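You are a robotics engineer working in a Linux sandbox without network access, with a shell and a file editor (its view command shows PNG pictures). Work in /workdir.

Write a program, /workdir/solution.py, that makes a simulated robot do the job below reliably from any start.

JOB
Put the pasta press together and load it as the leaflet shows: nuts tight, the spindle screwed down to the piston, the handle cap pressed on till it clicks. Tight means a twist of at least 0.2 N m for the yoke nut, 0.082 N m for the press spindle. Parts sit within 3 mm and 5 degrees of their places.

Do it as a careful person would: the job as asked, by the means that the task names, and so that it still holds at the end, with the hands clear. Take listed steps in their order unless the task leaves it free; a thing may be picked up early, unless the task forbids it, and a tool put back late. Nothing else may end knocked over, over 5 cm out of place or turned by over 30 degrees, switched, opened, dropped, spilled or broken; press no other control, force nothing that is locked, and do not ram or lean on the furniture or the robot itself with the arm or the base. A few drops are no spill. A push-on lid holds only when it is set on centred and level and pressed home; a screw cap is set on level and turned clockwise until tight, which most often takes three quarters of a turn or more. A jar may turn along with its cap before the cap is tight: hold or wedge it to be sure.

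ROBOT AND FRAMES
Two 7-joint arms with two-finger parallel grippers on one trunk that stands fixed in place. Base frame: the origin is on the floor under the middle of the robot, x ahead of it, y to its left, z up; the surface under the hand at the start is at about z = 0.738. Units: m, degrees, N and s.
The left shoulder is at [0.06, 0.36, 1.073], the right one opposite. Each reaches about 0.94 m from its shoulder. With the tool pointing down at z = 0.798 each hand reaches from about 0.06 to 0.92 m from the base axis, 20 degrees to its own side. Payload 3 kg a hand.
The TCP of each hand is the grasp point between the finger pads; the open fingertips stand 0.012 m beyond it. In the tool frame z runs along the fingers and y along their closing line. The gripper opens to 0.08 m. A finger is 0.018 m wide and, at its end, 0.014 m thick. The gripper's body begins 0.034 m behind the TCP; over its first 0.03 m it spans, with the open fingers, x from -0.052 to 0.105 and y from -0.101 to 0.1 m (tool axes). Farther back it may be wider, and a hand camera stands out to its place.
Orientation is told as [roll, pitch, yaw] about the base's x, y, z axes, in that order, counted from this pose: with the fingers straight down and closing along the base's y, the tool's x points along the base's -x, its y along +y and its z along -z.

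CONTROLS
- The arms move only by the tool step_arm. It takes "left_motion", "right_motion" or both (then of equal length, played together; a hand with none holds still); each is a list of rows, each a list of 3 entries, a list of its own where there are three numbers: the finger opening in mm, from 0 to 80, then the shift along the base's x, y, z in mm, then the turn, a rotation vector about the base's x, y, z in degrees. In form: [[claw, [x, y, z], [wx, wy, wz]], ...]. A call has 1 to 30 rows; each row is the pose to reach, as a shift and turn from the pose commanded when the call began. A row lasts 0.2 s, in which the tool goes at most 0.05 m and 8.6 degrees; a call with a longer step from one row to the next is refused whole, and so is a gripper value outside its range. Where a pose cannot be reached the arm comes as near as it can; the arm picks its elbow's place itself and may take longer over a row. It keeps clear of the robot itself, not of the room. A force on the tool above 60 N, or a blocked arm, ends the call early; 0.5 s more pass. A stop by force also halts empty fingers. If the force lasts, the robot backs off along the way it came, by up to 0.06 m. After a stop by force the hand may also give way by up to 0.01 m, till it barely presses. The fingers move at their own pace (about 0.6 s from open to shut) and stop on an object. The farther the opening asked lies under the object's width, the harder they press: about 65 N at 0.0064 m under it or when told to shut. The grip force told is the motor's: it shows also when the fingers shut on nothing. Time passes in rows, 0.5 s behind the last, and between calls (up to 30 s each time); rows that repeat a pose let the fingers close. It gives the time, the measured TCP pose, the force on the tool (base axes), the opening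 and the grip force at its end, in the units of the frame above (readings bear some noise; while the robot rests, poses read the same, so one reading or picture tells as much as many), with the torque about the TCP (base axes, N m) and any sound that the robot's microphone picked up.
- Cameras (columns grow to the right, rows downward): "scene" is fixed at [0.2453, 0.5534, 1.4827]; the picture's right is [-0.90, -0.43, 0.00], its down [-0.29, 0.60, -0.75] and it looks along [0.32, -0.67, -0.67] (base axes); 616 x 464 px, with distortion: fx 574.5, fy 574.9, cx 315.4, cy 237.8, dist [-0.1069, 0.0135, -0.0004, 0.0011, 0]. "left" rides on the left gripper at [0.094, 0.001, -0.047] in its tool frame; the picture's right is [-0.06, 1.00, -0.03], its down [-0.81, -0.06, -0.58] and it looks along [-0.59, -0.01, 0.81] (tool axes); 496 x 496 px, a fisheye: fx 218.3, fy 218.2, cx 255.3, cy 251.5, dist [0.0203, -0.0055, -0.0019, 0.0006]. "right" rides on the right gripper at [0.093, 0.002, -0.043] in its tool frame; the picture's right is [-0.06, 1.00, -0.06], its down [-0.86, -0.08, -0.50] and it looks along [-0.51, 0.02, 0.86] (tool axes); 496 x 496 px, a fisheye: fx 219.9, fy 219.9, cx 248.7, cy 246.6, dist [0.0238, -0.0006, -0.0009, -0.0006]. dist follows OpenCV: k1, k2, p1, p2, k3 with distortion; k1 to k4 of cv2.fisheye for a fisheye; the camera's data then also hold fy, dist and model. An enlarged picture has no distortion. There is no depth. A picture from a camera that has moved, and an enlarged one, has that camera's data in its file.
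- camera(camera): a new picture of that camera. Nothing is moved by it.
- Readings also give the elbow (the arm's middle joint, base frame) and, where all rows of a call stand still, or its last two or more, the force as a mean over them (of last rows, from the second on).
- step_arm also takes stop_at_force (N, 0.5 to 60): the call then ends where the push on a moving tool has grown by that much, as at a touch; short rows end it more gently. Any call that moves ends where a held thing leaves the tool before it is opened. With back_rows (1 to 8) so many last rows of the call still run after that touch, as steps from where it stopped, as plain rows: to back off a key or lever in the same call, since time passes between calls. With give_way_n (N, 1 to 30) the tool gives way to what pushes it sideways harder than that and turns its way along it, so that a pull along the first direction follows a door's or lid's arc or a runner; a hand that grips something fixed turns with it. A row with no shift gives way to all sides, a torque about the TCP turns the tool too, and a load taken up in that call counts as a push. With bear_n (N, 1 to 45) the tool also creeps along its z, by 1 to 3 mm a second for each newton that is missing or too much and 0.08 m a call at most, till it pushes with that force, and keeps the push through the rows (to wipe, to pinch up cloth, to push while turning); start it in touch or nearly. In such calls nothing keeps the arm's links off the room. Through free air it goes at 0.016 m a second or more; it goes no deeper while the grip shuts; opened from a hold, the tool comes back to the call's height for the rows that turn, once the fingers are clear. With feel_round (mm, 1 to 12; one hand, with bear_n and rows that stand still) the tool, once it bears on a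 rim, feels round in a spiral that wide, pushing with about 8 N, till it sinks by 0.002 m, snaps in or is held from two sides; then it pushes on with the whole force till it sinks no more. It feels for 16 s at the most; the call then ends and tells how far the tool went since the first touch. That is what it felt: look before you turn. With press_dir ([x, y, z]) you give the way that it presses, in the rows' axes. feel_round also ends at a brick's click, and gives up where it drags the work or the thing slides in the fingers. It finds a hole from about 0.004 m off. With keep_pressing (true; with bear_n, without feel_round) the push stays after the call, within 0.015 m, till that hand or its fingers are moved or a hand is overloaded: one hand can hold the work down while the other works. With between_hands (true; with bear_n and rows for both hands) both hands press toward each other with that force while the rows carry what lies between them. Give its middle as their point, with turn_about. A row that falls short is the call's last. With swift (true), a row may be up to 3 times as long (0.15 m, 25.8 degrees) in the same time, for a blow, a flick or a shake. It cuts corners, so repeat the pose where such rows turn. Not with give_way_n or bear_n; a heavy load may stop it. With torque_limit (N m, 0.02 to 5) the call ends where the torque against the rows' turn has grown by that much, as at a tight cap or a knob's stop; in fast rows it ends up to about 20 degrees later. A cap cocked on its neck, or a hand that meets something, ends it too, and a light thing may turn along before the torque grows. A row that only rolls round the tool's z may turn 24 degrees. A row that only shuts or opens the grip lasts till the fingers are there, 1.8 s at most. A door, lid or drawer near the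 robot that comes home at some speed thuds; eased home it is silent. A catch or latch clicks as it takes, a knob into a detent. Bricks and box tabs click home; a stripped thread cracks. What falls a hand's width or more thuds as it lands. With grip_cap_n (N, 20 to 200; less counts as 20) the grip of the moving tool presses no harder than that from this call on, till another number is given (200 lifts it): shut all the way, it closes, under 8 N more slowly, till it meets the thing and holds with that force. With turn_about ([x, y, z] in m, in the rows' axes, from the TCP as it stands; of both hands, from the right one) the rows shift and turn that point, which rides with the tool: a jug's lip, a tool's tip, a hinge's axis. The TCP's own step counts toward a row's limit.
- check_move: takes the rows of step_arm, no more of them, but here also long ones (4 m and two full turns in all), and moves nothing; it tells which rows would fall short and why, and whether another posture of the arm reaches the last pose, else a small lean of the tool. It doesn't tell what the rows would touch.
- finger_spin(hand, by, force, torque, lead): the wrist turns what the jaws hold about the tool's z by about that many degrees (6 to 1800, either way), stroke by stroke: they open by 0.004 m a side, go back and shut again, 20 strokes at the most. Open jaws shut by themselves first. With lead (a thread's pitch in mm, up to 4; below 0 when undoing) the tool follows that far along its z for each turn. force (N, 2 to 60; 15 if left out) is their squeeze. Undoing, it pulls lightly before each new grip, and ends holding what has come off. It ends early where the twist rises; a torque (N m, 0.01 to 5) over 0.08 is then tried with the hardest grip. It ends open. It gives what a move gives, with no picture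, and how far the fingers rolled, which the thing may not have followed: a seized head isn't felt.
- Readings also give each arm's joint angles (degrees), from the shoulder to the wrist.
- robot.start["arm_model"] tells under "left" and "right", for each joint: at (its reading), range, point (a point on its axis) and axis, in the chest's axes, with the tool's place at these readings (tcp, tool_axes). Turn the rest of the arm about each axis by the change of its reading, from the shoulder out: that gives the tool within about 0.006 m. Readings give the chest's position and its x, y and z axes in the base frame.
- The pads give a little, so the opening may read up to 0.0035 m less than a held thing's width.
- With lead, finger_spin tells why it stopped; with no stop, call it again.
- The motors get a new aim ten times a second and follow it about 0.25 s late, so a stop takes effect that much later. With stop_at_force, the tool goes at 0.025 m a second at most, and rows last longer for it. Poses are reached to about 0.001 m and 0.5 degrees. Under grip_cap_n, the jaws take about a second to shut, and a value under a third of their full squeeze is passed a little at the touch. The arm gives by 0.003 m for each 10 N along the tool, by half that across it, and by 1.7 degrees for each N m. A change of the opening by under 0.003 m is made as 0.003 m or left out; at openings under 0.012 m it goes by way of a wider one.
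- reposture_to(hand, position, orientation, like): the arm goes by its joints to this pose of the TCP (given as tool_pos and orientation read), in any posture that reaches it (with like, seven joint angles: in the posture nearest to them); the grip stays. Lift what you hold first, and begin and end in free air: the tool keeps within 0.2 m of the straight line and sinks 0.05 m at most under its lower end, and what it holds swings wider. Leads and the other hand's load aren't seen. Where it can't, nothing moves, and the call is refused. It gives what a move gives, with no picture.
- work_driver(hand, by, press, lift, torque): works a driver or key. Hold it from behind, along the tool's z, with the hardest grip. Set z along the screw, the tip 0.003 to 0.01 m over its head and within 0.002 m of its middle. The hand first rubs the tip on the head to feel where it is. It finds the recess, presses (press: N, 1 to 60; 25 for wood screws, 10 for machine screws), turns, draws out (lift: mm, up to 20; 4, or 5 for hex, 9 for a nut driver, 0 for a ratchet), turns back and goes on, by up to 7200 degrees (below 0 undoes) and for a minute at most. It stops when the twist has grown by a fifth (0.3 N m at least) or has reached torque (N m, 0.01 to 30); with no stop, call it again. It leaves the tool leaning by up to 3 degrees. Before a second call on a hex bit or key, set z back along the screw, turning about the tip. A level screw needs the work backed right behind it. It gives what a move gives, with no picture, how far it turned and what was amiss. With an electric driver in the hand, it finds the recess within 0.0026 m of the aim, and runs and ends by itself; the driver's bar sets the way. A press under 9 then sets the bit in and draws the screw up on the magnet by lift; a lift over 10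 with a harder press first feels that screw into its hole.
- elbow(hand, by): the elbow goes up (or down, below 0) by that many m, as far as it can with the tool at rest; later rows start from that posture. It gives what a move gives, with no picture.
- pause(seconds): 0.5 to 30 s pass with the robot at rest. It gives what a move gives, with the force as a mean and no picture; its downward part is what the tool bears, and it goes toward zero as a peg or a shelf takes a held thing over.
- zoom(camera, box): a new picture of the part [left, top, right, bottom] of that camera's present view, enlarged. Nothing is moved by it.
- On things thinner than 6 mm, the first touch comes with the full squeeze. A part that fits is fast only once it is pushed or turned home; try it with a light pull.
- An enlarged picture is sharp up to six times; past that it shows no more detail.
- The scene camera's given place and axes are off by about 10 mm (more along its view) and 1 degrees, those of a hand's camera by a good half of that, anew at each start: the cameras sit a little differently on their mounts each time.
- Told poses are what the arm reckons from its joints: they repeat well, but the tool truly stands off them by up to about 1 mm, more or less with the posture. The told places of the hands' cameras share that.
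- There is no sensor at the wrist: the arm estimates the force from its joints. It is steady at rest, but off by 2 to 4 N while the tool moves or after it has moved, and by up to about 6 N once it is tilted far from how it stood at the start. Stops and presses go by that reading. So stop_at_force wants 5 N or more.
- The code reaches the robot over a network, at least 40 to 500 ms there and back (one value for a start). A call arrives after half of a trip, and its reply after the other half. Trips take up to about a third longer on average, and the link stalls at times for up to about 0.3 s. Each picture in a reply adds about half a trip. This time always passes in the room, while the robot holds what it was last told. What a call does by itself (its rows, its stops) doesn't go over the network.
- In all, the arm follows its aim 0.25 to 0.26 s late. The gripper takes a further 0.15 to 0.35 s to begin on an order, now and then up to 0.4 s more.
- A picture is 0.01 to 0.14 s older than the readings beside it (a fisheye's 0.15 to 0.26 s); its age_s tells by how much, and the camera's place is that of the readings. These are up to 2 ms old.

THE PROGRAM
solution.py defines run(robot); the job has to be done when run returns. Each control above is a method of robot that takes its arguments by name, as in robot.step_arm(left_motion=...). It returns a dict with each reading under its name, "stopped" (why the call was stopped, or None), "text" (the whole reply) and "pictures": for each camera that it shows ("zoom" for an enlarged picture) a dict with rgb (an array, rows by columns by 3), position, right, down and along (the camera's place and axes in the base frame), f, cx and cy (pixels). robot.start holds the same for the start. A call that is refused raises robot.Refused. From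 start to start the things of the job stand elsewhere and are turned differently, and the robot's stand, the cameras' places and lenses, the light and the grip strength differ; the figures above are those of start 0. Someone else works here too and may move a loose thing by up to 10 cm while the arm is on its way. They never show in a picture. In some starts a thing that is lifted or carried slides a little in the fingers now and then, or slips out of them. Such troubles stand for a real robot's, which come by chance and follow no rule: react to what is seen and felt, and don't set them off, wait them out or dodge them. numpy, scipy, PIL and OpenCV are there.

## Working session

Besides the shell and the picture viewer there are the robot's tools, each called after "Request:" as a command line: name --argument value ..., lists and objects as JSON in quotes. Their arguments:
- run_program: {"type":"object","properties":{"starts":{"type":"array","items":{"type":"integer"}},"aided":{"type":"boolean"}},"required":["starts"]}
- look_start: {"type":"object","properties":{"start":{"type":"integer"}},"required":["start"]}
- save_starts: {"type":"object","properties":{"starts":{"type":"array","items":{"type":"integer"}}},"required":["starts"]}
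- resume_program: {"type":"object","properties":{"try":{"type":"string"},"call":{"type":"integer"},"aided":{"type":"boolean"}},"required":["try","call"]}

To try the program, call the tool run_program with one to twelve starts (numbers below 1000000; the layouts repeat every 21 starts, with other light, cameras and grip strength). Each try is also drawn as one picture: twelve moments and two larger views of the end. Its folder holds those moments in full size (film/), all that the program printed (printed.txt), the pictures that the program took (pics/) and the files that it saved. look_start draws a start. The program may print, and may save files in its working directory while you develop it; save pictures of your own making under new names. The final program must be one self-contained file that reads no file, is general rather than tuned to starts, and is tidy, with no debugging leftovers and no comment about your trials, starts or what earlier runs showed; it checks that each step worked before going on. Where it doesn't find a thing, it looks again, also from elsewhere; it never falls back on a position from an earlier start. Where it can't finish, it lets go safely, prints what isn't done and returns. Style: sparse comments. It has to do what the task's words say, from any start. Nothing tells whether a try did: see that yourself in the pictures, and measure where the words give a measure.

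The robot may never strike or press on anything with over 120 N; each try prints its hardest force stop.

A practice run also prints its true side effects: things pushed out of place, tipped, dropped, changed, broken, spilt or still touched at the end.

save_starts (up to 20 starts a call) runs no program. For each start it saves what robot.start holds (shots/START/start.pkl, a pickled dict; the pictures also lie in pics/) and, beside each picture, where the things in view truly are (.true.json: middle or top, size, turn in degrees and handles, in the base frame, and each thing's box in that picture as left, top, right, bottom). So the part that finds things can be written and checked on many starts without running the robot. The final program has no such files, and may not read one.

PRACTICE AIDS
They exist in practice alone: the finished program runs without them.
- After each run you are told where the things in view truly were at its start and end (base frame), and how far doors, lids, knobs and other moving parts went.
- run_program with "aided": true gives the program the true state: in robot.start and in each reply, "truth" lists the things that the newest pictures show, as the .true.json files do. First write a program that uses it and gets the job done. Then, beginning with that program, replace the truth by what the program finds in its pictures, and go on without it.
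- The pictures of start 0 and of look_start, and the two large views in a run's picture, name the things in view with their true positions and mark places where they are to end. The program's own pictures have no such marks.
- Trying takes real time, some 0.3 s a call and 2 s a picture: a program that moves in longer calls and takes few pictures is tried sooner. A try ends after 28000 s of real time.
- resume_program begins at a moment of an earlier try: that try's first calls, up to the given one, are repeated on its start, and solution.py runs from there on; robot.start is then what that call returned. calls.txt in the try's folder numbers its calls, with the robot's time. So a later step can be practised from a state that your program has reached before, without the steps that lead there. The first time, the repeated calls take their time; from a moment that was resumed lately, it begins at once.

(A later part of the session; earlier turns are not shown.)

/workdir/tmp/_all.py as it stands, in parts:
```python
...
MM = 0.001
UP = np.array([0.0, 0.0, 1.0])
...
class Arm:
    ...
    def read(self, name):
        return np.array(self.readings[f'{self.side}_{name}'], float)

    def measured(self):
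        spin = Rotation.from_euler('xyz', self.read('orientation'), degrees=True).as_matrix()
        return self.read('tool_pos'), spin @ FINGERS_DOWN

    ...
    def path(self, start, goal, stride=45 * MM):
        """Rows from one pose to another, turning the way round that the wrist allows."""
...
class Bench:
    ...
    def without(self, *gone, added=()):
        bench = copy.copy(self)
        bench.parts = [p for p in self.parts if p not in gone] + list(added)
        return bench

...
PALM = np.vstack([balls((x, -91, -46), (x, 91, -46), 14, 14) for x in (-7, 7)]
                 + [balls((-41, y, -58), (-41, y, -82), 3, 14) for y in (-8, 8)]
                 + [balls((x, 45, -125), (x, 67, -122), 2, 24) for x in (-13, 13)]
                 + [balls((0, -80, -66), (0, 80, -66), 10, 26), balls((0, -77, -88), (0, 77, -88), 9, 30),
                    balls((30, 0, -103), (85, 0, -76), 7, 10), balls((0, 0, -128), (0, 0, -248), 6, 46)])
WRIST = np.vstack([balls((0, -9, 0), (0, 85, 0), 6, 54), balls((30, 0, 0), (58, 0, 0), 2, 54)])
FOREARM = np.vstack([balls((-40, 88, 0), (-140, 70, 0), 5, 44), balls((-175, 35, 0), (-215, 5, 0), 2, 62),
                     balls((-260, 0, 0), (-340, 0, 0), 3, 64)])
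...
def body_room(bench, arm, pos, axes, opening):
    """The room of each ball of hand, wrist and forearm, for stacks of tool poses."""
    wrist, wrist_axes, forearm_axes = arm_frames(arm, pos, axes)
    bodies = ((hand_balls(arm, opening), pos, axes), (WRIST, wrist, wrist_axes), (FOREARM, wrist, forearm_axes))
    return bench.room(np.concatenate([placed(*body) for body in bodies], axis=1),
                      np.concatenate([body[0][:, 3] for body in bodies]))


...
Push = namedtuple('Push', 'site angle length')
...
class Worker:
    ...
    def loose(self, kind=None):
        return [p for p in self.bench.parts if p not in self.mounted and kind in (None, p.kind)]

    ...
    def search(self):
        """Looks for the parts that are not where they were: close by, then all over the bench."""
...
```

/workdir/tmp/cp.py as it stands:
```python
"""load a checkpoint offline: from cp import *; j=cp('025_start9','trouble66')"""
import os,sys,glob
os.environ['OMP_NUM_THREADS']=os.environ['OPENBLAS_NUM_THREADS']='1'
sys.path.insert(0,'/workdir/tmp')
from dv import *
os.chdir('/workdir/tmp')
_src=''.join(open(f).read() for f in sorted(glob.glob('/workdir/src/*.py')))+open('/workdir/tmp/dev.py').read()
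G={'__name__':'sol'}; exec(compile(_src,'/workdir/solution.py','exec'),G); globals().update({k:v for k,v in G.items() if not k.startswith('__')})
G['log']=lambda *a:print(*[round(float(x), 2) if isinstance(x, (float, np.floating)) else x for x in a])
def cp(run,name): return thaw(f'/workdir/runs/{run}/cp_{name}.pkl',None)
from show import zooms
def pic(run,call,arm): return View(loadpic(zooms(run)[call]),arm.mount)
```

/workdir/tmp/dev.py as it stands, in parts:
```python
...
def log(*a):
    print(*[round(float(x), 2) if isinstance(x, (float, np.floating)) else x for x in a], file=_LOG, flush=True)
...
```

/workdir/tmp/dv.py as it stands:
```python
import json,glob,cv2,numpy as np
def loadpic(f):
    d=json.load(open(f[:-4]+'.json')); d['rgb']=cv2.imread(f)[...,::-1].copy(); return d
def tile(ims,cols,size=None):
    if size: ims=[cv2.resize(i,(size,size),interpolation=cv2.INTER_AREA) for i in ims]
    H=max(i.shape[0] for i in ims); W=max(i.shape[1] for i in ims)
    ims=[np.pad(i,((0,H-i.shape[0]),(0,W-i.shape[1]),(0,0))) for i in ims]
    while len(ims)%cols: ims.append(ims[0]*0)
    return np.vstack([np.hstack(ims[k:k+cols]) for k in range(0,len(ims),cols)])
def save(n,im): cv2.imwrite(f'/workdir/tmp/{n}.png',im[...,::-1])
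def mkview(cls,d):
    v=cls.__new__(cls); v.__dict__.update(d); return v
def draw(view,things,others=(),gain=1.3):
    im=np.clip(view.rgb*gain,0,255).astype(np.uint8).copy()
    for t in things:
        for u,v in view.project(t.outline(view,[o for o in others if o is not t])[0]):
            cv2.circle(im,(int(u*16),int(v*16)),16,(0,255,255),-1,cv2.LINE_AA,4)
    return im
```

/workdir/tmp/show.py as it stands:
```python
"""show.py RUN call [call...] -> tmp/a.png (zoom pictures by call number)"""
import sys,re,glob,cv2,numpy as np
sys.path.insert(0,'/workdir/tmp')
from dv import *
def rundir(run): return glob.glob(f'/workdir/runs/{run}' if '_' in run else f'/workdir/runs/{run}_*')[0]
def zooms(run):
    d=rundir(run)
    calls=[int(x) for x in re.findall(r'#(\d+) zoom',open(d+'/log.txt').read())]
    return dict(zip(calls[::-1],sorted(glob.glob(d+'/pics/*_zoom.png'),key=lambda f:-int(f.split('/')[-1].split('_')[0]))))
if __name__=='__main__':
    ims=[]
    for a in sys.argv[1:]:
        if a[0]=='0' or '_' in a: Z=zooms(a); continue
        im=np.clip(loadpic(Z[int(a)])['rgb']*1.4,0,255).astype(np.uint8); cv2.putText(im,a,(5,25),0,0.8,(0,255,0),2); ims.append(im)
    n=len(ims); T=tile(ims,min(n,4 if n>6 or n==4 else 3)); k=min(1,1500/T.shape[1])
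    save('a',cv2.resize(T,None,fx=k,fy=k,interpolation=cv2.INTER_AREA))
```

```bash
cd /workdir && W=190 tmp/lg 028_start6 130 150; tmp/ev 028_start6 120 150
```

```text
 #3 t8 l 8r c80 [-130.6 41.6 0. ] -> [438.1 410.3 1091.3] F [2. 0.3 -1. ] Mz -0.04 o 80.0 g 0.1 sw 11/-2/-6 
 #4 t9 l 1r c80 [-0. -0.1 -8.5] -> [438. 410.3 1083.1] F [1.1 -1.2 -0.4] Mz 0.0 o 80.0 g 0.0 sw 10/-2/-6 
 #7 t14 l 18r c80 [180. 29.9 0. ] -> [618.1 440.2 1082.9] F [0. 0. -1.] Mz 0.04 o 80.0 g 0.1 sw 1/-16/-96 
 #8 t15 l 1r c80 [-0. -0. 0.] -> [617.9 440.2 1083.1] F [0. -0.1 -1. ] Mz 0.07 o 80.0 g 0.0 sw 1/-16/-96 
 #11 t21 l 14r c80 [50. -50. 0.] -> [668. 390.1 1083.2] F [-0.3 1. -1.3] Mz -0.16 o 80.0 g 0.0 sw -4/1/-178 
 #12 t22 l 1r c80 [0. -0. -0.] -> [668.1 390.1 1083.2] F [-0.3 1. -1.3] Mz -0.16 o 80.0 g 0.0 sw -4/1/-178 
 #15 t26 l 9r c80 [-0. -190. 0.] -> [667.6 199.3 1083.3] F [1.8 -0.9 -0.6] Mz -0.05 o 80.0 g 0.0 sw 3/-1/-155 
 #16 t27 l 1r c80 [0.1 0.1 -0.1] -> [667.8 199.7 1083.3] F [1.9 -0.9 -0.8] Mz -0.05 o 80.0 g 0.0 sw 3/-1/-155 
 #19 t32 l 16r c80 [-130. 40.1 0. ] -> [537.5 240.1 1083.3] F [1.7 -1.2 -0.2] Mz -0.04 o 80.0 g 0.1 sw -0/-24/-59 
 #20 t33 l 1r c80 [0.1 -0. -0.1] -> [537.6 240.1 1083.2] F [1.6 -1.2 -0.1] Mz -0.05 o 80.0 g 0.2 sw -0/-24/-59 
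 #23 t38 l 12r c80 [-59.9 -0. 0. ] -> [478.3 240. 1083.1] F [3. 0.2 -1.2] Mz -0.12 o 80.0 g 0.0 sw 33/19/-90 
 #24 t39 l 1r c80 [-0. 0. -0.] -> [478.3 240.1 1083.1] F [3. 0.2 -1.2] Mz -0.12 o 80.0 g 0.0 sw 33/19/-90 
 #27 t45 l 17r c80 [10. -50. 0.] -> [488.5 190.5 1082.8] F [0.8 -0.2 -0.3] Mz -0.14 o 80.0 g 0.0 sw -0/8/16 
 #28 t46 l 1r c80 [-0.1 -0.1 0. ] -> [488.5 190.4 1082.9] F [0.7 -0.3 -0.2] Mz -0.13 o 80.0 g 0.0 sw -0/8/16 
 #31 t50 l 11r c80 [-50.1 69.9 0. ] -> [438.2 260.2 1082.9] F [-0.5 -1.2 -1.5] Mz -0.02 o 80.0 g 0.0 sw -8/-4/18 
 #32 t51 l 1r c80 [-0. -0. 0.] -> [438.2 260.1 1082.8] F [-0.6 -1.2 -1.5] Mz 0.0 o 80.0 g 0.1 sw -8/-4/18 
 #35 t56 l 14r c80 [80. -20. 0.] -> [517.8 239.5 1082.8] F [-0.3 -0.2 -2.1] Mz 0.04 o 80.0 g 0.1 sw -16/3/82 
 #36 t57 l 1r c80 [0. 0.1 0. ] -> [517.9 239.7 1082.8] F [-0.3 -0.1 -2. ] Mz 0.08 o 80.0 g 0.0 sw -16/3/82 
 #39 t66 l 16r c80 [-188. 260. 67.] -> [330.4 500.4 1149.6] F [1.2 -0.7 0.4] Mz 0.01 o 80.0 g 0.1 sw 126/-17/-9 
 #40 t67 l 1r c80 [-0.1 -0.1 0.1] -> [330.6 500.3 1149.6] F [1.1 -0.8 0.4] Mz 0.01 o 80.0 g 0.0 sw 126/-17/-9 
 #41 t70 r 13r c80 [108. 370.1 0. ] -> [438.1 -129.5 1150. ] F [0.8 -0.7 1. ] Mz 0.07 o 80.0 g 0.1 sw 3/0/31 
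 #58 t96 r 16r c80 [-130. -39.9 0. ] -> [538.5 40.3 1082.7] F [1.2 -0.8 0.4] Mz -0.18 o 80.0 g 0.0 sw 14/-14/-44 
 #59 t97 r 1r c80 [-0.1 -0.1 0.1] -> [538.5 40.3 1082.9] F [1. -0.9 0.9] Mz -0.15 o 80.0 g 0.1 sw 14/-14/-44 
 #62 t102 r 12r c80 [-60.1 -0.1 0. ] -> [478.1 39.4 1083.5] F [1.1 0.5 -0.6] Mz -0.07 o 80.0 g 0.0 sw 2/23/-64 
 #63 t103 r 1r c80 [-0. 0.1 -0.1] -> [478. 39.4 1083.4] F [1.2 0.5 -0.3] Mz -0.06 o 80.0 g 0.1 sw 2/23/-64 
 #66 t109 r 17r c80 [10. 50.1 0. ] -> [487.8 89.6 1083.1] F [2.1 0.7 0.5] Mz -0.16 o 80.0 g 0.0 sw 17/21/36 
 #67 t110 r 1r c80 [0. 0.1 -0.1] -> [487.7 89.7 1083.2] F [2.2 0.8 0.5] Mz -0.16 o 80.0 g 0.1 sw 17/21/36 
 #70 t114 r 11r c80 [-49.9 -69.9 0. ] -> [438.1 20.4 1083.5] F [-1.5 -1.4 0.5] Mz 0.11 o 80.0 g 0.1 sw -9/-16/58 
 #71 t115 r 1r c80 [-0. -0.1 -0.1] -> [438.2 20.5 1083.3] F [-1.5 -1.4 0.5] Mz 0.12 o 80.0 g 0.1 sw -9/-16/58 
 #74 t120 r 14r c80 [80. 19.9 0. ] -> [518.5 40.1 1082.9] F [1.4 0.2 0. ] Mz -0.02 o 80.0 g 0.0 sw 10/2/110 
 #75 t121 r 1r c80 [-0.1 -0. -0. ] -> [518.4 40.1 1083. ] F [1.1 0.1 0. ] Mz -0.01 o 80.0 g 0.1 sw 10/2/109 
SURVEY 733.62 [636.3 147.24 733.62] 98.35 0.39 [('pillar', 1.32), ('pillar', 1.25), ('barrel', 1.11), ('nut', 1.09), ('yoke', 1.09), ('nut', 1.01), ('handle', 0.99), ('spindle', 0.97), ('dou
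CHECKPOINT survey call 77
STUCK ['cap']
RAKE cap [('l', 0, 0, 80), ('l', 0, 0, 60)]
PICK pillar 3.01 left 0 0 [666.24 -90.82 744.93]
 #78 t157 r 20r c80 [-188.1 -540. 67. ] -> [329.4 -500.3 1149.8] F [1.5 -1. 0.5] Mz -0.04 o 80.0 g 0.2 sw -271/-38/14 
 #79 t159 r reposture_to {'position': [0.3299, -0.50005, 1.1499666666666666], 'orientation': [-0.016642400115430722, -0.03334544424535502, 0.016642400115430722], 'like': [-0.2227075067675462
 TEXT []
 #80 t161 r reposture_to {'position': [0.3299, -0.50005, 1.1499666666666666], 'orientation': [-0.016642400115430722, -0.03334544424535502, 0.016642400115430722], 'like': [-27.524081483085887
 TEXT []
 #81 t162 r 1r c80 [0.1 0. 0. ] -> [329.4 -500.1 1150. ] F [0.4 0.6 1. ] Mz 0.06 o 80.0 g 0.0 sw -4/-0/-27 
 #510 t898 l reposture_to {'position': [0.3721408945035231, 0.35585258116604834, 1.0236182415292383], 'orientation': [0.025010030292792133, 0.02498995602503738, 62.44600684433609], 'like': [
 TEXT ['stops so far: 3, the hardest at 93 N']
 #511 t898 l 1r c80 [-0.1 0. 0. ] -> [372.4 355.5 1023.7] F [-0.4 1. 1.7] Mz 0.14 o 80.0 g 0.0 sw -1/0/63 {'stops so far': '3, the hardest at 93 N'}
 #514 t904 l 14r c80 [-10.4 22.2 0. ] -> [361.9 378. 1023.5] F [0.3 0.1 -1. ] Mz -0.07 o 80.0 g 0.2 sw 74/-15/-4 {'stops so far': '3, the hardest at 93 N'}
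 #515 t905 l reposture_to {'position': [0.36182943631194986, 0.3779568412364671, 1.0236145932233907], 'orientation': [0.0, 0.0, -12.550908587199542], 'like': [-3.47770449091196, -43.27995445
 TEXT ['stops so far: 3, the hardest at 93 N']
 #516 t906 l 1r c80 [-0. -0. 0.] -> [361.9 377.8 1023.7] F [1. 1.4 -0.4] Mz 0.07 o 80.0 g 0.1 sw 4/-1/-15 {'stops so far': '3, the hardest at 93 N'}
 #519 t911 l 15r c80 [20.4 15.7 0. ] -> [382.2 393.3 1023.5] F [-0.2 -0.3 -0.3] Mz -0.09 o 80.0 g 0.2 sw 76/-15/-86 {'stops so far': '3, the hardest at 93 N'}
 #520 t913 l reposture_to {'position': [0.38221652258074856, 0.39352757211063005, 1.0236145932233907], 'orientation': [0.04001933322859317, -0.01996127118240969, -92.51088068556359], 'like':
 TEXT ['stops so far: 3, the hardest at 93 N']
 #521 t914 l 1r c80 [0. 0.1 0. ] -> [382. 393.6 1023.4] F [-0.1 0.9 -0.4] Mz 0.14 o 80.0 g 0.1 sw -1/0/-99 {'stops so far': '3, the hardest at 93 N'}
 #524 t919 l 14r c80 [18.7 -15.7 0.1] -> [401.1 377.5 1024. ] F [1. 1.8 -2. ] Mz -0.02 o 80.0 g 0.0 sw 45/-10/-163 {'stops so far': '3, the hardest at 93 N'}
 #525 t920 l reposture_to {'position': [0.4009109014369065, 0.37783577446454203, 1.0236994576311873], 'orientation': [-0.039982803522627904, 0.04001711476616936, -167.5508527127013], 'like':
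 TEXT ['stops so far: 3, the hardest at 93 N']
 #526 t921 l 1r c80 [-0. 0.1 -0.1] -> [400.6 377.6 1023.7] F [-0.1 0.9 -0.2] Mz 0.06 o 80.0 g 0.1 sw 9/-2/-169 {'stops so far': '3, the hardest at 93 N'}
stock cap [-1.28 -1.41 0. ] 0.96
stock dough [6.48 2.42 0. ] 0.51
PICK dough 9.24 left 0 0 [387.82 376.02 733.62]
 #529 t933 l 21r c80 [-13. -1.8 0. ] -> [387.6 376.6 1023.5] F [0.1 -0.4 -0.7] Mz 0.01 o 80.0 g 0.1 sw -86/17/-57 {'stops so far': '3, the hardest at 93 N'}
 #530 t934 l reposture_to {'position': [0.38777581942592193, 0.3761371587731251, 1.0236145932233907], 'orientation': [0.019999999999998755, 0.0, -40.00000000000002], 'like': [-2.821790773898
 TEXT ['stops so far: 3, the hardest at 93 N']
 #531 t936 l 7r c80 [0. -0.1 -186.1] -> [387.7 376.1 837. ] F [-1.3 -1. -0.8] Mz 0.06 o 80.0 g 0.1 sw 1/-1/-42 {'stops so far': '3, the hardest at 93 N'}
sight dough [-0.84 0.32] 0.0 0.28 0.55
 #535 t941 l 4r c53 [-0.8 0.3 0.1] -> [387.7 376.2 837.2] F [-1.3 -0.9 -0.9] Mz 0.07 o 53.0 g 0.0 sw 1/-1/-42 {'stops so far': '3, the hardest at 93 N'}
 #536 t944 l 11r c53 [-0.1 0. -42.6] S10 -> [387.1 376.2 795. ] F [-0.6 -0.2 1.3] Mz 0.28 o 53.0 g 0.0 sw -1/-0/-42 {'stops so far': '3, the hardest at 93 N'}
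 #537 t945 l 2r c40 [0. 0. 0.] -> [387.1 376.2 795. ] F [-0.4 -0.5 1.3] Mz 0.26 o 40.0 g 0.1 sw -1/-0/-42 {'stops so far': '3, the hardest at 93 N'}
 #538 t947 l 4r c36 [0. 0. 0.] -> [387.1 376.2 795. ] F [-0.5 -0.5 1.1] Mz 0.28 o 36.0 g 0.1 sw -1/-0/-42 {'stops so far': '3, the hardest at 93 N'}
 #542 t952 l 2r c39 [0. 0. 0.] -> [387.1 376.2 795. ] F [-0.4 -0.4 1.1] Mz 0.28 o 39.0 g 0.1 sw -1/-0/-42 {'stops so far': '3, the hardest at 93 N'}
 #543 t954 l 4r c35 [0. 0. 0.] -> [387.1 376.2 795. ] F [-0.4 -0.5 1.2] Mz 0.28 o 35.0 g 0.1 sw -1/-0/-42 {'stops so far': '3, the hardest at 93 N'}
 #547 t959 l 2r c39 [0. 0. 0.] -> [387.1 376.2 795. ] F [-0.4 -0.4 1.2] Mz 0.29 o 39.0 g 0.1 sw -1/-0/-42 {'stops so far': '3, the hardest at 93 N'}
 #548 t961 l 4r c34 [0. 0. 0.] -> [387.1 376.2 795. ] F [-0.5 -0.5 1.3] Mz 0.29 o 34.0 g 0.1 sw -1/-0/-42 {'stops so far': '3, the hardest at 93 N'}
 #552 t966 l 2r c38 [0. 0. 0.] -> [387.1 376.1 795. ] F [-0.5 -0.4 1.2] Mz 0.27 o 38.0 g 0.1 sw -1/-0/-42 {'stops so far': '3, the hardest at 93 N'}
 #553 t968 l 4r c33 [0. 0. 0.] -> [387.1 376.2 795. ] F [-0.5 -0.6 1.1] Mz 0.28 o 33.0 g 0.0 sw -1/-0/-42 {'stops so far': '3, the hardest at 93 N'}
 #557 t973 l 2r c37 [0. 0. 0.] -> [387.1 376.2 795. ] F [-0.5 -0.4 1.2] Mz 0.27 o 37.0 g 0.0 sw -1/-0/-42 {'stops so far': '3, the hardest at 93 N'}
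 #558 t975 l 4r c32 [0. 0. 0.] -> [387.1 376.1 795. ] F [-0.4 -0.6 1.2] Mz 0.28 o 32.0 g 0.7 sw -1/-0/-42 {'stops so far': '3, the hardest at 93 N'}
 #562 t980 l 2r c37 [0. 0. 0.] -> [387.1 376.2 795. ] F [-0.5 -0.4 1.1] Mz 0.27 o 37.0 g 0.0 sw -1/-0/-42 {'stops so far': '3, the hardest at 93 N'}
 #563 t982 l 4r c32 [0. 0. 0.] -> [387.2 376.2 795.1] F [-0.3 -0.5 1.2] Mz 0.29 o 32.3 g 1.0 sw -1/-0/-42 {'stops so far': '3, the hardest at 93 N'}
 #567 t987 l 2r c36 [0. 0. 0.] -> [387.1 376.2 795. ] F [-0.5 -0.6 1.2] Mz 0.28 o 36.2 g 0.1 sw -1/-0/-42 {'stops so far': '3, the hardest at 93 N'}
 #568 t989 l 4r c32 [0. 0. 0.] -> [387.1 376.1 795. ] F [-0.6 -0.6 1.4] Mz 0.28 o 31.5 g 0.3 sw -1/-0/-42 {'stops so far': '3, the hardest at 93 N'}
 #572 t994 l 2r c35 [0. 0. 0.] -> [387.2 376.2 795.1] F [-0.4 -0.5 1.1] Mz 0.27 o 35.5 g 0.0 sw -1/-0/-42 {'stops so far': '3, the hardest at 93 N'}
 #573 t995 l 4r c31 [0. 0. 0.] -> [387.1 376.1 795.1] F [-0.4 -0.6 1.2] Mz 0.28 o 30.7 g 1.4 sw -1/-0/-43 {'stopped': 'LEFT row 3 ', 'stops so far': '3, the hardest at 93 N'}
 #577 t1000 l 2r c35 [0. 0. 0.] -> [387.1 376.1 795.1] F [-0.5 -0.5 1.1] Mz 0.28 o 34.8 g 0.0 sw -1/-0/-43 {'stops so far': '3, the hardest at 93 N'}
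 #578 t1002 l 4r c30 [0. 0. 0.] -> [387.1 376.1 795.1] F [-0.4 -0.6 1.5] Mz 0.28 o 30.0 g 1.8 sw -1/-0/-43 {'stopped': 'LEFT row 3 ', 'stops so far': '3, the hardest at 93 N'}
 #582 t1006 l 2r c34 [0. 0. 0.] -> [387.1 376.1 795.1] F [-0.3 -0.5 1.1] Mz 0.28 o 34.0 g 0.0 sw -1/-0/-43 {'stops so far': '3, the hardest at 93 N'}
 #583 t1008 l 4r c30 [0. 0. 0.] -> [387.2 376.1 795.3] F [-0.2 -0.5 1.3] Mz 0.27 o 27.5 g 6.0 sw -1/-0/-43 {'stopped': 'LEFT row 3 ', 'stops so far': '3, the hardest at 93 N'}
 #587 t1013 l 2r c34 [0. 0. 0.] -> [387.4 376.1 795.5] F [-0.3 -0.6 0.5] Mz 0.22 o 34.0 g 0.1 sw -1/-0/-43 {'stops so far': '3, the hardest at 93 N'}
 #588 t1015 l 4r c30 [0. 0. 0.] -> [387.4 376.1 795.5] F [-0.4 -0.6 0.4] Mz 0.22 o 30.0 g 0.0 sw -1/-0/-43 {'stops so far': '3, the hardest at 93 N'}
 #592 t1020 l 2r c33 [0. 0. 0.] -> [387.4 376.1 795.5] F [-0.4 -0.5 0.3] Mz 0.22 o 33.0 g 0.0 sw -1/-0/-43 {'stops so far': '3, the hardest at 93 N'}
 #593 t1021 l 4r c29 [0. 0. 0.] -> [387.5 376. 795.7] F [-0.4 -0.5 0.6] Mz 0.21 o 27.2 g 2.5 sw -1/-0/-43 {'stopped': 'LEFT row 2 ', 'stops so far': '3, the hardest at 93 N'}
 #597 t1026 l 2r c33 [0. 0. 0.] -> [387.5 376. 795.7] F [-0.4 -0.6 0.3] Mz 0.21 o 33.3 g 0.1 sw -1/-0/-43 {'stops so far': '3, the hardest at 93 N'}
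 #598 t1028 l 4r c29 [0. 0. 0.] -> [387.5 376. 795.7] F [-0.2 -0.6 0.7] Mz 0.22 o 27.2 g 3.1 sw -1/0/-43 {'stops so far': '3, the hardest at 93 N'}
 #602 t1034 l 2r c33 [0. 0. 0.] -> [387.5 376. 795.7] F [-0.3 -0.7 0.3] Mz 0.2 o 33.3 g 0.1 sw -1/0/-43 {'stops so far': '3, the hardest at 93 N'}
 #603 t1036 l 4r c29 [0. 0. 0.] -> [387.5 376. 795.7] F [-0.3 -0.6 0.5] Mz 0.21 o 27.2 g 2.5 sw -1/0/-43 {'stops so far': '3, the hardest at 93 N'}
 #607 t1041 l 2r c33 [0. 0. 0.] -> [387.5 376. 795.7] F [-0.4 -0.6 0.3] Mz 0.2 o 33.3 g 0.1 sw -1/0/-43 {'stops so far': '3, the hardest at 93 N'}
 #608 t1042 l 4r c29 [0. 0. 0.] -> [387.6 376. 795.8] F [-0.2 -0.4 0.8] Mz 0.19 o 27.2 g 3.3 sw -1/0/-43 {'stopped': 'LEFT row 1 ', 'stops so far': '3, the hardest at 93 N'}
opening 27.2 37.37
 #612 t1047 l 3r c53 [0. 0. 0.] -> [387.5 376. 795.8] F [-0.4 -0.5 0.4] Mz 0.22 o 53.2 g 0.1 sw -1/0/-43 {'stops so far': '3, the hardest at 93 N'}
TROUBLE <run_path>.Trouble: the dough is not where it was
CHECKPOINT trouble612 call 612
 #613 t1049 l 3r c53 [0. 0. 0.] -> [387.5 376. 795.8] F [-0.3 -0.6 0.3] Mz 0.22 o 53.2 g 0.0 sw -1/0/-43 {'stops so far': '3, the hardest at 93 N'}
 #614 t1051 l 8r c53 [0. 0. 60.] -> [386.8 376. 855.7] F [0.1 0.1 -0.8] Mz -0.14 o 53.2 g 0.1 sw 0/-0/-42 {'stops so far': '3, the hardest at 93 N'}
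 #615 t1056 l 22r c80 [-9.3 -17.5 167.9] -> [378.4 358.9 1023.6] F [0.7 -0.1 -0.1] Mz -0.02 o 80.0 g 0.1 sw -87/17/49 {'stops so far': '3, the hardest at 93 N'}
 #616 t1057 l 1r c80 [-0.2 -0.1 0. ] -> [377.7 358.1 1023.7] F [0.5 -0.6 -0.5] Mz -0.02 o 80.0 g 0.0 sw -87/17/49 {'stops so far': '3, the hardest at 93 N'}
 #617 t1059 l reposture_to {'position': [0.37782303046793325, 0.35842779652672746, 1.0236432415292382], 'orientation': [0.0249676218493052, -0.02503234760621572, 62.84834052036326], 'like': 
 TEXT ['stops so far: 3, the hardest at 93 N']
 #618 t1060 l 1r c80 [0. 0.1 -0. ] -> [377.9 358.3 1023.6] F [0.9 -0.7 -0.7] Mz 0.05 o 80.0 g 0.0 sw -3/0/63 {'stops so far': '3, the hardest at 93 N'}
 #621 t1065 l 14r c80 [-10.5 22.1 0. ] -> [367.1 380.2 1023.3] F [0.9 -0.3 1. ] Mz -0.04 o 80.0 g 0.1 sw 71/-14/-4 {'stops so far': '3, the hardest at 93 N'}
 #622 t1067 l reposture_to {'position': [0.367356105513152, 0.38046727736510244, 1.0235594576311875], 'orientation': [-0.039999980066399016, -5.647454124445348e-05, -12.06178760973698], 'lik
 TEXT ['stops so far: 3, the hardest at 93 N']
 #623 t1068 l 1r c80 [0.1 0.1 0.1] -> [367.1 380.4 1024.1] F [0.3 -0.1 0.4] Mz 0.14 o 80.0 g 0.1 sw 1/-0/-16 {'stops so far': '3, the hardest at 93 N'}
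 #626 t1073 l 15r c80 [20.4 15.8 0. ] -> [387.9 396.2 1023.9] F [-0.3 0.1 -0.7] Mz 0.04 o 80.0 g 0.0 sw 70/-14/-87 {'stops so far': '3, the hardest at 93 N'}
 #627 t1074 l reposture_to {'position': [0.38774742939662893, 0.3963020016606383, 1.0237745932233906], 'orientation': [0.020013641005045883, 0.019986344600346363, -92.12180154313212], 'like'
 TEXT ['stops so far: 3, the hardest at 93 N']
 #628 t1075 l 1r c80 [-0. 0. -0.2] -> [387.8 396. 1024.1] F [0.9 1.8 -0.6] Mz 0.07 o 80.0 g 0.2 sw -2/0/-99 {'stops so far': '3, the hardest at 93 N'}
 #631 t1080 l 14r c80 [18.7 -15.4 0. ] -> [406.6 381. 1023.1] F [-0.4 -0.3 -1.7] Mz 0.12 o 80.0 g 0.1 sw 44/-9/-163 {'stops so far': '3, the hardest at 93 N'}
 #632 t1082 l reposture_to {'position': [0.4064968248904986, 0.3808441638530281, 1.0236145932233907], 'orientation': [0.0, 0.0, -167.08178759002362], 'like': [-3.4793354273832695, -32.968382
 TEXT ['stops so far: 3, the hardest at 93 N']
 #633 t1083 l 1r c80 [-0. -0. 0.] -> [406.5 380.8 1023.4] F [0. 0.4 -0.8] Mz -0.04 o 80.0 g 0.0 sw 7/-1/-169 {'stops so far': '3, the hardest at 93 N'}
 #636 t1094 l 22r c80 [23. 28.2 55.1] -> [429.7 409.2 1079.3] F [-0.6 -0.5 -2. ] Mz -0.01 o 80.0 g 0.0 sw -69/12/-56 {'stops so far': '3, the hardest at 93 N'}
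 #637 t1096 l 7r c80 [6.7 8.2 -0.1] -> [436.2 417.3 1078.2] F [-0.8 -1. 0.2] Mz 0.02 o 80.0 g 0.1 sw -90/16/-23 {'stops so far': '3, the hardest at 93 N'}
 #638 t1098 l reposture_to {'position': [0.4362860354294495, 0.4172460289110409, 1.0785536016991535], 'orientation': [-0.0332969182090771, 0.01673935815268793, -0.04997571344154549], 'like':
 TEXT ['stops so far: 3, the hardest at 93 N']
 #639 t1099 l 1r c80 [0. -0. 0.1] -> [435.7 417.2 1078.5] F [0. 0.5 -0.6] Mz 0.06 o 80.0 g 0.1 sw 0/0/-9 {'stops so far': '3, the hardest at 93 N'}
 #642 t1105 l 18r c80 [180.2 30. 0. ] -> [616.7 447. 1078.7] F [-0.6 -1.2 -2. ] Mz -0.07 o 80.0 g 0.1 sw 1/-17/-97 {'stops so far': '3, the hardest at 93 N'}
 #643 t1106 l 1r c80 [-0.1 0. -0. ] -> [616.5 447.1 1078.9] F [-0.6 -1.3 -2. ] Mz -0.08 o 80.0 g 0.2 sw 1/-17/-97 {'stops so far': '3, the hardest at 93 N'}
 #646 t1111 l 14r c80 [50. -50. 0.] -> [666.6 397.2 1078.6] F [-0.1 -0.9 -3.7] Mz -0.03 o 80.0 g 0.1 sw -1/0/-179 {'stops so far': '3, the hardest at 93 N'}
 #647 t1112 l 1r c80 [-0. 0. -0.] -> [666.6 397.3 1078.7] F [0. -0.7 -3.6] Mz -0.03 o 80.0 g 0.0 sw -1/0/-179 {'stops so far': '3, the hardest at 93 N'}
 #650 t1116 l 9r c80 [-0. -190. 0.] -> [666.3 206.7 1078.7] F [-0.4 0.4 -1.8] Mz -0.06 o 80.0 g 0.1 sw 7/-2/-155 {'stops so far': '3, the hardest at 93 N'}
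 #651 t1118 l reposture_to {'position': [0.6663027020961162, 0.2071460289110409, 1.0786474458604058], 'orientation': [0.033357522331734786, 0.03330906919861925, -170.01671511515835], 'like':
 TEXT ['stops so far: 3, the hardest at 93 N']
 #652 t1118 l 1r c80 [0. 0.1 -0. ] -> [666.3 207.1 1078.8] F [-0.2 0.6 -2. ] Mz -0.2 o 80.0 g 0.0 sw 3/-0/-156 {'stops so far': '3, the hardest at 93 N'}
 #655 t1124 l 16r c80 [-130. 40. 0.] -> [536.2 247.4 1078.4] F [0.4 -0.9 -1. ] Mz -0.11 o 80.0 g 0.1 sw 0/-24/-59 {'stops so far': '3, the hardest at 93 N'}
 #656 t1125 l 1r c80 [0. -0. 0.] -> [536.3 247.4 1078.6] F [0.5 -0.9 -0.9] Mz -0.07 o 80.0 g 0.1 sw 0/-24/-59 {'stops so far': '3, the hardest at 93 N'}
 #659 t1130 l 12r c80 [-60. -0. 0.] -> [476.2 247.4 1078.5] F [0.9 1.6 -0.5] Mz 0.0 o 80.0 g 0.0 sw 36/19/-91 {'stops so far': '3, the hardest at 93 N'}
 #660 t1131 l reposture_to {'position': [0.4762860354294495, 0.24726269557770755, 1.0786036016991534], 'orientation': [-0.033333333333348224, -21.999999999999993, -90.0], 'like': [7.40350847
 TEXT ['stops so far: 3, the hardest at 93 N']
 #661 t1132 l 1r c80 [0. -0. 0.] -> [476. 247.5 1078.5] F [0.4 -0.3 -0.9] Mz -0.02 o 80.0 g 0.1 sw 3/25/-95 {'stops so far': '3, the hardest at 93 N'}
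 #664 t1138 l 17r c80 [10.1 -50.1 0. ] -> [486.3 197.3 1079. ] F [-0.4 -0.9 -0.4] Mz -0.18 o 80.0 g 0.1 sw -2/8/16 {'stops so far': '3, the hardest at 93 N'}
 #665 t1139 l reposture_to {'position': [0.48630259401227155, 0.19724818775459924, 1.0786994576311872], 'orientation': [3.0817148431055234e-05, 25.019999990249076, -0.03998696148786537], 'li
 TEXT ['stops so far: 3, the hardest at 93 N']
 #666 t1140 l 1r c80 [0. -0. -0.1] -> [486.3 197.3 1078.9] F [-0.3 -0.9 -0.4] Mz -0.18 o 80.0 g 0.0 sw -2/8/16 {'stops so far': '3, the hardest at 93 N'}
 #669 t1144 l 11r c80 [-50. 70. 0.] -> [435.7 267.3 1078.9] F [-0.2 -0.9 -0.5] Mz 0.04 o 80.0 g 0.1 sw -48/6/10 {'stops so far': '3, the hardest at 93 N'}
 #670 t1146 l reposture_to {'position': [0.43618259401227155, 0.26724818775459924, 1.0787345932233905], 'orientation': [-0.03997803818042268, -15.020026953967475, 0.019967326972085232], 'lik
 TEXT ['stops so far: 3, the hardest at 93 N']
 #671 t1147 l 1r c80 [0.1 -0. -0.1] -> [435.8 267.4 1079.1] F [0.1 -0.6 -0.3] Mz 0.11 o 80.0 g 0.1 sw -4/-4/18 {'stops so far': '3, the hardest at 93 N'}
 #674 t1152 l 14r c80 [80.1 -20. 0. ] -> [516.6 247.3 1078.3] F [-1.4 0.2 -0.5] Mz -0.07 o 80.0 g 0.0 sw -16/3/81 {'stops so far': '3, the hardest at 93 N'}
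 #675 t1153 l reposture_to {'position': [0.5163625940122716, 0.24724818775459925, 1.0786545932233906], 'orientation': [-0.0199999975630514, 1.396263514068037e-05, 69.98000000243694], 'like':
 TEXT ['stops so far: 3, the hardest at 93 N']
 #676 t1154 l 1r c80 [-0.1 -0. -0. ] -> [516.6 247.4 1078.6] F [-0.4 -0.3 -0.9] Mz 0.2 o 80.0 g 0.0 sw -0/0/84 {'stops so far': '3, the hardest at 93 N'}
stock cap [-0.09 0.05 0. ] 1.05
stock nut [0.11 0.16 0. ] 1.01
stock yoke [-0.08 -0.2 0. ] 0.84
stock pillar [-0.2 -0.26 0. ] 1.49
stock nut [-0.54 -0.03 0. ] 1.0
stock piston [-0.54 -0.29 0. ] 1.12
stock handle [-0.65 -0.04 0. ] 1.08
stock pillar [-0.85 1.31 0. ] 1.27
stock spindle [-1.78 -0.54 0. ] 0.68
stock dough [-3.36 -2.98 0. ] 0.5
PICK dough 11.46 left -5 0 [383.61 373.36 733.62]
 #679 t1173 l 22r c80 [-98.3 93.4 0. ] -> [417.8 340.4 1078.3] F [0.2 -1. -0.5] Mz 0.08 o 80.0 g 0.1 sw 97/-14/-70 {'stops so far': '3, the hardest at 93 N'}
 #680 t1176 l 9r c80 [-34.4 32.7 0.1] -> [383.4 373.6 1078.7] F [1.2 -0.6 -1.9] Mz -0.06 o 80.0 g 0.1 sw 173/-24/-119 {'stops so far': '3, the hardest at 93 N'}
 #681 t1177 l reposture_to {'position': [0.3835771679530671, 0.37340028317382545, 1.0786318679410316], 'orientation': [0.0, -4.999999999999995, -140.01666666666665], 'like': [17.150149535738
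 #767 t1301 l 16r c80 [-106.2 352.8 86.3] -> [329.8 499.2 1149.7] F [-0.9 -0.3 -1.5] Mz -0.04 o 79.8 g 0.0 sw 196/-26/1 {'stops so far': '3, the hardest at 93 N'}
 #768 t1303 l reposture_to {'position': [0.32996000000000003, 0.49984, 1.14994], 'orientation': [-0.060013933415674126, -0.019958087737011132, -0.020041858685999604], 'like': [-6.09043666678
 TEXT ['stops so far: 3, the hardest at 93 N']
 #769 t1304 l reposture_to {'position': [0.32996000000000003, 0.49984, 1.14994], 'orientation': [-0.060013933415674126, -0.019958087737011132, -0.020041858685999604], 'like': [-27.5221649556
 TEXT ['stops so far: 3, the hardest at 93 N']
 #770 t1305 l 1r c80 [0. 0.2 0.1] -> [329.7 499.5 1150.1] F [0.4 -0.6 0.8] Mz 0.0 o 79.8 g 0.1 sw 4/-0/-27 {'stops so far': '3, the hardest at 93 N'}
SURVEY 733.62 [636.3 147.24 733.62] 98.35 0.39 [('pillar', 1.32), ('pillar', 1.25), ('barrel', 1.11), ('nut', |STUCK ['cap']|RAKE cap [('l', 0, 0, 80), ('l', 0, 0, 60)]
PICK pillar 3.01 left 0 0 [666.24 -90.82 744.93]|in hand pillar [0.34 0.16 -0.21] 0.18 0.57 0|sight cap [0.05 -0.39] 0.0 0.53 1.07|sight cap [0.3 0.3] 0.0 0.55 0.46|sight cap [0.04 0.02] 0.0 0.54 1.09|SET DOWN pillar [440. 53.62 733.62]|in hand pillar [-0.01 -0.3 0.09] 0.04 0.6 0|foot [-0.13 0.03 -0.05]|sight pillar [0. 0.11] 0.0 0.48 1.44|STUCK ['cap']
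PICK cap 32.7 left 35 0 [703.74 199.71 733.62]|sight cap [1.87 -0.6 ] 0.0 0.56 1.13|TROUBLE <run_path>.Trouble: the cap is not where it was|TROUBLE <run_path>.Trouble: the left arm was stopped on its way|TROUBLE <run_path>.Trouble: the left arm was stopped on its way|TROUBLE <run_path>.Trouble: the left arm was stopped on its way|stock piston [-0.48 0.6 0. ] 1.11|stock handle [0.75 0.17 0. ] 1.33|stock nut [-1.25 0.24 0. ] 0.96|stock barrel [-1.16 0.6 0. ] 1.26|stock nut [-1.04 0.84 0. ] 1.01|stock die [-1.17 0.92 0. ] 0.9|stock cap [-1.76 -0.31 0. ] 1.17|STUCK ['cap']
PICK cap 32.31 left 30 0 [703.85 198.8 733.62]|sight cap [1.73 0.68] 0.0 0.52 1.05|opening 20.0 21.64|SET DOWN cap [380. 153.62 733.62]|in hand cap [0.03 -0.29 0.12] -0.76 0.58 0|foot [0.21 -0.44 0.27]|sight cap [0.19 0.08] 0.0 0.63 1.08|STUCK []
PICK die 15.27 left 0 0 [543.4 331.48 733.62]|sight die [0.14 0.26] 0.0 0.66 0.94|opening 46.0 47.21|in hand die [-0.12 -0.38 0.01] -0.21 0.58 0|guide [0.24 -0.29 -0.14] 0.0 0.44|foot [-0.27 -0.19 74.22] 74 True|gauge die [0.05 -0.01 73.94] 74 0.54
PICK barrel 8.82 left 0 0 [517.57 224.48 733.62]|sight barrel [0.42 0.14] 0.0 0.62 1.58|opening 49.3 49.17|in hand barrel [0.3 -0.5 -0.64] 0.24 0.7 0|guide [0.31 -0.21 -0.26] 0.0 0.53|foot [0.05 -0.03 80.57] 80 True|gauge barrel [0.12 -0.23 81.08] 80 0.62
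PICK dough 9.22 left 0 0 [389.2 381.09 733.62]|sight dough [0.62 -0.24] 0.0 0.59 1.21|opening 26.0 37.37|TROUBLE <run_path>.Trouble: the dough is not where it was|stock dough [-1.7 -2.31 0. ] 0.62
PICK dough 11.43 left -5 0 [386.15 376.53 733.62]|sight dough [-0.16 1.2 ] 0.0 0.42 0.97|opening 31.0 37.37|TROUBLE <run_path>.Trouble: the dough is not where it was|stock cap [-1.28 -1.41 0. ] 0.96|stock dough [6.48 2.42 0. ] 0.51
PICK dough 9.24 left 0 0 [387.82 376.02 733.62]|sight dough [-0.84 0.32] 0.0 0.28 0.55|opening 27.2 37.37|TROUBLE <run_path>.Trouble: the dough is not where it was|stock cap [-0.09 0.05 0. ] 1.05|stock nut [0.11 0.16 0. ] 1.01|stock yoke [-0.08 -0.2 0. ] 0.84|stock pillar [-0.2 -0.26 0. ] 1.49|stock nut [-0.54 -0.03 0. ] 1.0|stock piston [-0.54 -0.29 0. ] 1.12|stock handle [-0.65 -0.04 0. ] 1.08|stock pillar [-0.85 1.31 0. ] 1.27|stock spindle [-1.78 -0.54 0. ] 0.68|stock dough [-3.36 -2.98 0. ] 0.5
PICK dough 11.46 left -5 0 [383.61 373.36 733.62]|opening 25.5 37.37|TROUBLE <run_path>.Trouble: the dough is not where it was|
```

```bash
cd /workdir && cat > tmp/lg <<'EOF'
#!/usr/bin/env python
"""lg RUN from to : log lines between call numbers (or regexes); N=max lines, W=width"""
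import sys,glob,re,os
r=sys.argv[1]; d=f'/workdir/runs/{r}' if os.path.isdir(f'/workdir/runs/{r}') else glob.glob(f'/workdir/runs/{r}*')[0]
a,b=(sys.argv[2:]+['0','99999'][len(sys.argv)-2:])[:2]
on=False; n=0; out=[]
for l in open(d+'/log.txt'):
    m=re.match(r'  #(\d+)',l); n=int(m[1]) if m else n
    if not on and (n>=int(a) if a.isdigit() else re.search(a,l)): on=True
    elif on and (n>int(b) if b.isdigit() else re.search(b,l)): break
    if on and not l.rstrip().endswith(' zoom') and not re.match(r"\s*TEXT \[('stops so far[^']*')?\]",l):
        l=re.sub(r"\{'position'.*?\} ->",'->',l); l=re.sub(r",? ?'stops so far': '[^']*'",'',l).replace('{}','')
        l=re.sub(r"\{'stop_at_force': ([\d.]+)\}",r'S\1',l); l=re.sub(' +',' ',l).replace('[ ','[').replace("{'stopped': 'TOUCH'}",'TOUCH')
        if not os.environ.get('SW'): l=re.sub(r' sw \S+','',l); l=re.sub(r' Mz \S+','',l)
        out.append(l.rstrip()[:int(os.environ.get('W',200))])
if os.environ.get('EV'):
    out=[l[:110] for l in out if not re.match(r' #|\s*TEXT|CHECKP',l) and not (l.startswith('stock') and max(abs(float(x)) for x in l.split('[')[1].split(']')[0].split())<4)]
    print('|'.join(out).replace('|PICK','\nPICK').replace('|PUSH','\n PUSH').replace('Push(site=','').replace('angle=','').replace('length=','').replace('<run_path>.Trouble: ','')[:int(os.environ.get('C',3500))])
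else: print('\n'.join(out[:int(os.environ.get('N',40))]))
EOF
printf '#!/bin/bash\nEV=1 /workdir/tmp/lg "$@"\n' > tmp/ev; tmp/lg 028_start6 132 150; tmp/lg 028_start13 TROUBLE | tail -3;  tail -8 runs/028_start13/log.txt | cut -c1-200; cat runs/028_start13/printed.txt
```

```text
 #132 t260 l 22r c38 [210.4 117.8 141.8] -> [650.6 171.3 1034.3] F [0.7 -1.5 0.1] o 37.5 g 0.0
 #133 t262 l 6r c38 [56.1 31.3 0.1] -> [706.4 202.7 1034.4] F [0.7 -0.6 -0.2] o 37.5 g 0.1
 #134 t263 l reposture_to -> [706.7 202.6 1034.9] F [-0.8 -0.9 0.4] o 37.5 g 0.0
 #135 t266 l 8r c38 [0.1 -0.1 -246.3] -> [706.5 201.7 787.8] F [0.3 -0.4 -1.6] o 37.5 g 0.1
sight cap [1.87 -0.6 ] 0.0 0.56 1.13
 #139 t270 l 4r c38 [1.9 -0.5 0.1] -> [708.7 201.9 788.4] F [-0.1 0. -1. ] o 37.5 g 0.0
 #140 t273 l 10r c38 [-0. -0. -35.8] S10 -> [708.7 201.5 758.1] F [0.5 -1. 0.7] o 37.5 g 0.0 TOUCH
TROUBLE <run_path>.Trouble: the cap is not where it was
CHECKPOINT trouble140 call 140
 #141 t274 l 3r c40 [0. 0. 0.] -> [708.7 201.5 758.2] F [0.9 -0.8 0.1] o 40.5 g 0.1
 #142 t277 l 9r c40 [0. 0. 60.] -> [708.9 202.4 801.6] F [12.8 -2.8 -39.5] o 39.5 g 0.1
 #143 t278 l 16r c80 [-17.1 -19.6 212.7] -> [719.5 188.2 806.2] F [46. -30.9 -15.1] o 75.2 g 0.1 {'stopped': 'stopped in row 2 (left hand): the force on the tool passed its limit at 93 N (the readings
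TROUBLE <run_path>.Trouble: the left arm was stopped on its way
CHECKPOINT trouble143 call 143
 #144 t285 l 3r c80 [0. 0. 0.] -> [719.9 190.3 806.3] F [41.2 -30. -10.2] o 75.5 g 0.1
 #145 t286 l 9r c80 [0. 0. 60.] -> [720.1 189.1 805.7] F [9.6 -5.7 -9.4] o 79.0 g 0.1 {'stopped': 'stopped in row 3 (left hand): the force on the tool passed its limit at 68 N (the readings are from a
TROUBLE <run_path>.Trouble: the left arm was stopped on its way
CHECKPOINT trouble145 call 145
 #146 t288 l 3r c80 [0. 0. 0.] -> [720.5 189.4 805.7] F [3. -3.3 -3.1] o 79.5 g 0.1
 #147 t290 l 8r c80 [0. 0. 60.] -> [719.1 188.9 807.3] F [3.1 -0.9 -4.8] o 79.8 g 0.0 {'stopped': 'stopped in row 5 (left hand): the force on the tool passed its limit at 66 N (the readings are from a
TROUBLE <run_path>.Trouble: the left arm was stopped on its way
CHECKPOINT trouble147 call 147
 #148 t292 l 3r c80 [0. 0. 0.] -> [719.5 188.7 807.5] F [1.8 -0.1 -1.6] o 79.8 g 0.0
 #149 t294 l 9r c80 [0. 0. 60.] -> [719.6 188.9 868.2] F [-0.3 -0.2 -1.8] o 79.8 g 0.1
 #150 t298 l 15r c80 [-27.5 -4.4 155.3] -> [691.9 184.3 1023.5] F [0.7 -1. -1.4] o 79.8 g 0.1
opening 15.9 16.94
 #176 t339 l 11r c0 [0. 0. 50.] -> [419. 12.5 914.2] F [-0.8 0.3 -5.2] o 15.9 g 57.9
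PUSH nut Push(site=0, angle=260, length=0.034) 6.59 -100.0 0.0
  #275 t500 l 5r c0 [0. 0. 0.]  -> [684.1 239.9 768.6] F [ 2.1  1.8 -1.4] Mz -0.18 o 43.7 g 57.4 sw 118/-107/-131 
opening 43.7 45.16
  #276 t503 l 11r c0 [ 0.  0. 50.]  -> [684.2 239.4 818.5] F [ 0.   0.6 -4.3] Mz -0.03 o 43.7 g 57.9 sw 80/-108/-121 
  #277 t506 l 17r c0 [ 61.2 -55.  199.3]  -> [ 681.6  238.5 1006.7] F [-0.5  3.  -2.5] Mz -0.03 o 43.7 g 57.5 sw 72/-164/-57 
  #278 t506 l reposture_to {'position': [0.6816, 0.2385, 1.0067], 'orientation': [-0.6000000000000135, 40.400000000000006, 134.99999999999997], 'like': [-15.279750206503097, 30.404535017024752, 17.7, 
     TEXT []
SET DOWN die [500.   411.68 747.16]
  #281 t510 l 22r c0 [-114.1  111.2    0. ]  -> [ 678.5  239.6 1005.7] F [ 1.5  2.5 -2.2] Mz -0.16 o 43.7 g 57.0 sw 70/-163/-55 
Not done: die, barrel, dough, piston, pillar, pillar, yoke, nut, nut, spindle, handle, cap; row 1 steps farther than a row can; nothing moved.
The hands are not clear; row 1 steps farther than a row can; nothing moved.
```

```bash
cd /workdir && SW=1 tmp/lg 028_start6 133 149 | grep -o "#[0-9]* \|sw [^ ]*" | tr '\n' ' '; sed -n '135,143p' runs/028_start6/calls.txt | cut -c1-400; cat > tmp/q.py <<'EOF'
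from cp import *
j=cp('028_start6','trouble140'); a=j.arm
pos,axes=a.measured(); print(pos,a.read('orientation'),a.read('joint angles'),a.read('elbow'), j.bench.stand.pos, j.bench.stand.yaw, j.bench.table)
print(axes)
names=['fing']*6+['palm']*len(PALM)+['cam']*2+['wrist']*len(WRIST)+['fore']*len(FOREARM)
for dz in range(0,260,10):
    r=body_room(j.bench.without(*j.loose('cap')),a,np.array([pos+dz*MM*UP]),np.array([axes]),0.04)[0]/MM
    k=np.argsort(r)[:3]; print(dz,[(names[i],int(i),round(float(r[i]),1)) for i in k])
EOF
cd tmp && python q.py
```

```text
#133  sw -12/30/42 #134  sw 0/25/44 #135  sw -5/26/36 #139  sw -5/26/36 #140  sw -4/26/35 #141  sw -4/26/35 #142  sw -5/26/35 #143  sw -3/27/32 #144  sw -2/27/32 #145  sw -2/27/32 #146  sw -2/27/32 #147  sw -1/28/28 #148  sw -1/28/29 #149  sw -0/27/31 135 265.9 s step_arm
136 267.2 s pause
137 268.4 s pause
138 268.6 s zoom
139 270.3 s step_arm
140 272.8 s step_arm
141 274.3 s step_arm
142 276.9 s step_arm
143 278.0 s step_arm
[0.71 0.2  0.76] [-0.1 35.1 40.1] [ 7.3 62.  -0.5 67.4 26.1 77.6 35.2] [0.37 0.32 1.15] [0.64 0.15 0.73] 88.66301601024388 0.7336243220389842
[[-0.63 -0.64 -0.44]
 [-0.53  0.76 -0.37]
 [ 0.58 -0.   -0.82]]
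0 [('fing', 0, 4.5), ('fing', 1, 8.8), ('fing', 2, 9.4)]
10 [('fing', 0, 4.5), ('fing', 1, 8.8), ('fing', 2, 9.4)]
20 [('fing', 0, 4.5), ('fing', 1, 8.8), ('fing', 2, 9.4)]
30 [('fing', 0, 4.5), ('fing', 1, 8.8), ('fing', 2, 9.4)]
40 [('fing', 0, 4.5), ('fing', 1, 8.8), ('fing', 2, 9.8)]
50 [('fing', 0, 4.5), ('fing', 1, 9.0), ('fing', 2, 13.5)]
60 [('fing', 0, 5.2), ('fing', 1, 12.9), ('cam', 77, 15.1)]
70 [('fing', 0, 10.8), ('cam', 77, 15.1), ('fing', 1, 19.9)]
80 [('cam', 77, 15.1), ('fing', 0, 19.0), ('fing', 1, 28.3)]
90 [('cam', 77, 15.1), ('fing', 0, 28.1), ('cam', 76, 33.1)]
100 [('cam', 77, 15.1), ('cam', 76, 33.1), ('fing', 0, 37.5)]
110 [('cam', 77, 15.1), ('cam', 76, 33.1), ('fing', 0, 41.9)]
120 [('cam', 77, 16.6), ('cam', 76, 34.1), ('fing', 0, 41.9)]
130 [('cam', 77, 20.4), ('cam', 76, 36.9), ('fing', 0, 41.9)]
140 [('cam', 77, 26.0), ('cam', 76, 41.0), ('fing', 0, 41.9)]
150 [('cam', 77, 32.7), ('fing', 0, 41.9), ('cam', 76, 46.4)]
160 [('cam', 77, 40.4), ('fing', 0, 41.9), ('fing', 1, 47.2)]
170 [('fing', 0, 41.9), ('fing', 1, 47.2), ('cam', 77, 48.6)]
180 [('fing', 0, 41.9), ('fing', 1, 47.2), ('fing', 2, 48.8)]
190 [('fing', 0, 41.9), ('fing', 1, 47.2), ('fing', 2, 48.8)]
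200 [('fing', 0, 41.9), ('fing', 1, 47.2), ('fing', 2, 48.9)]
210 [('fing', 0, 41.9), ('fing', 1, 47.3), ('fing', 2, 50.0)]
220 [('fing', 0, 42.2), ('fing', 1, 48.7), ('fing', 2, 50.0)]
230 [('fing', 0, 44.0), ('fing', 1, 50.0), ('fing', 2, 50.0)]
240 [('fing', 0, 47.7), ('fing', 1, 50.0), ('fing', 2, 50.0)]
250 [('fing', 0, 50.0), ('fing', 1, 50.0), ('fing', 2, 50.0)]
```

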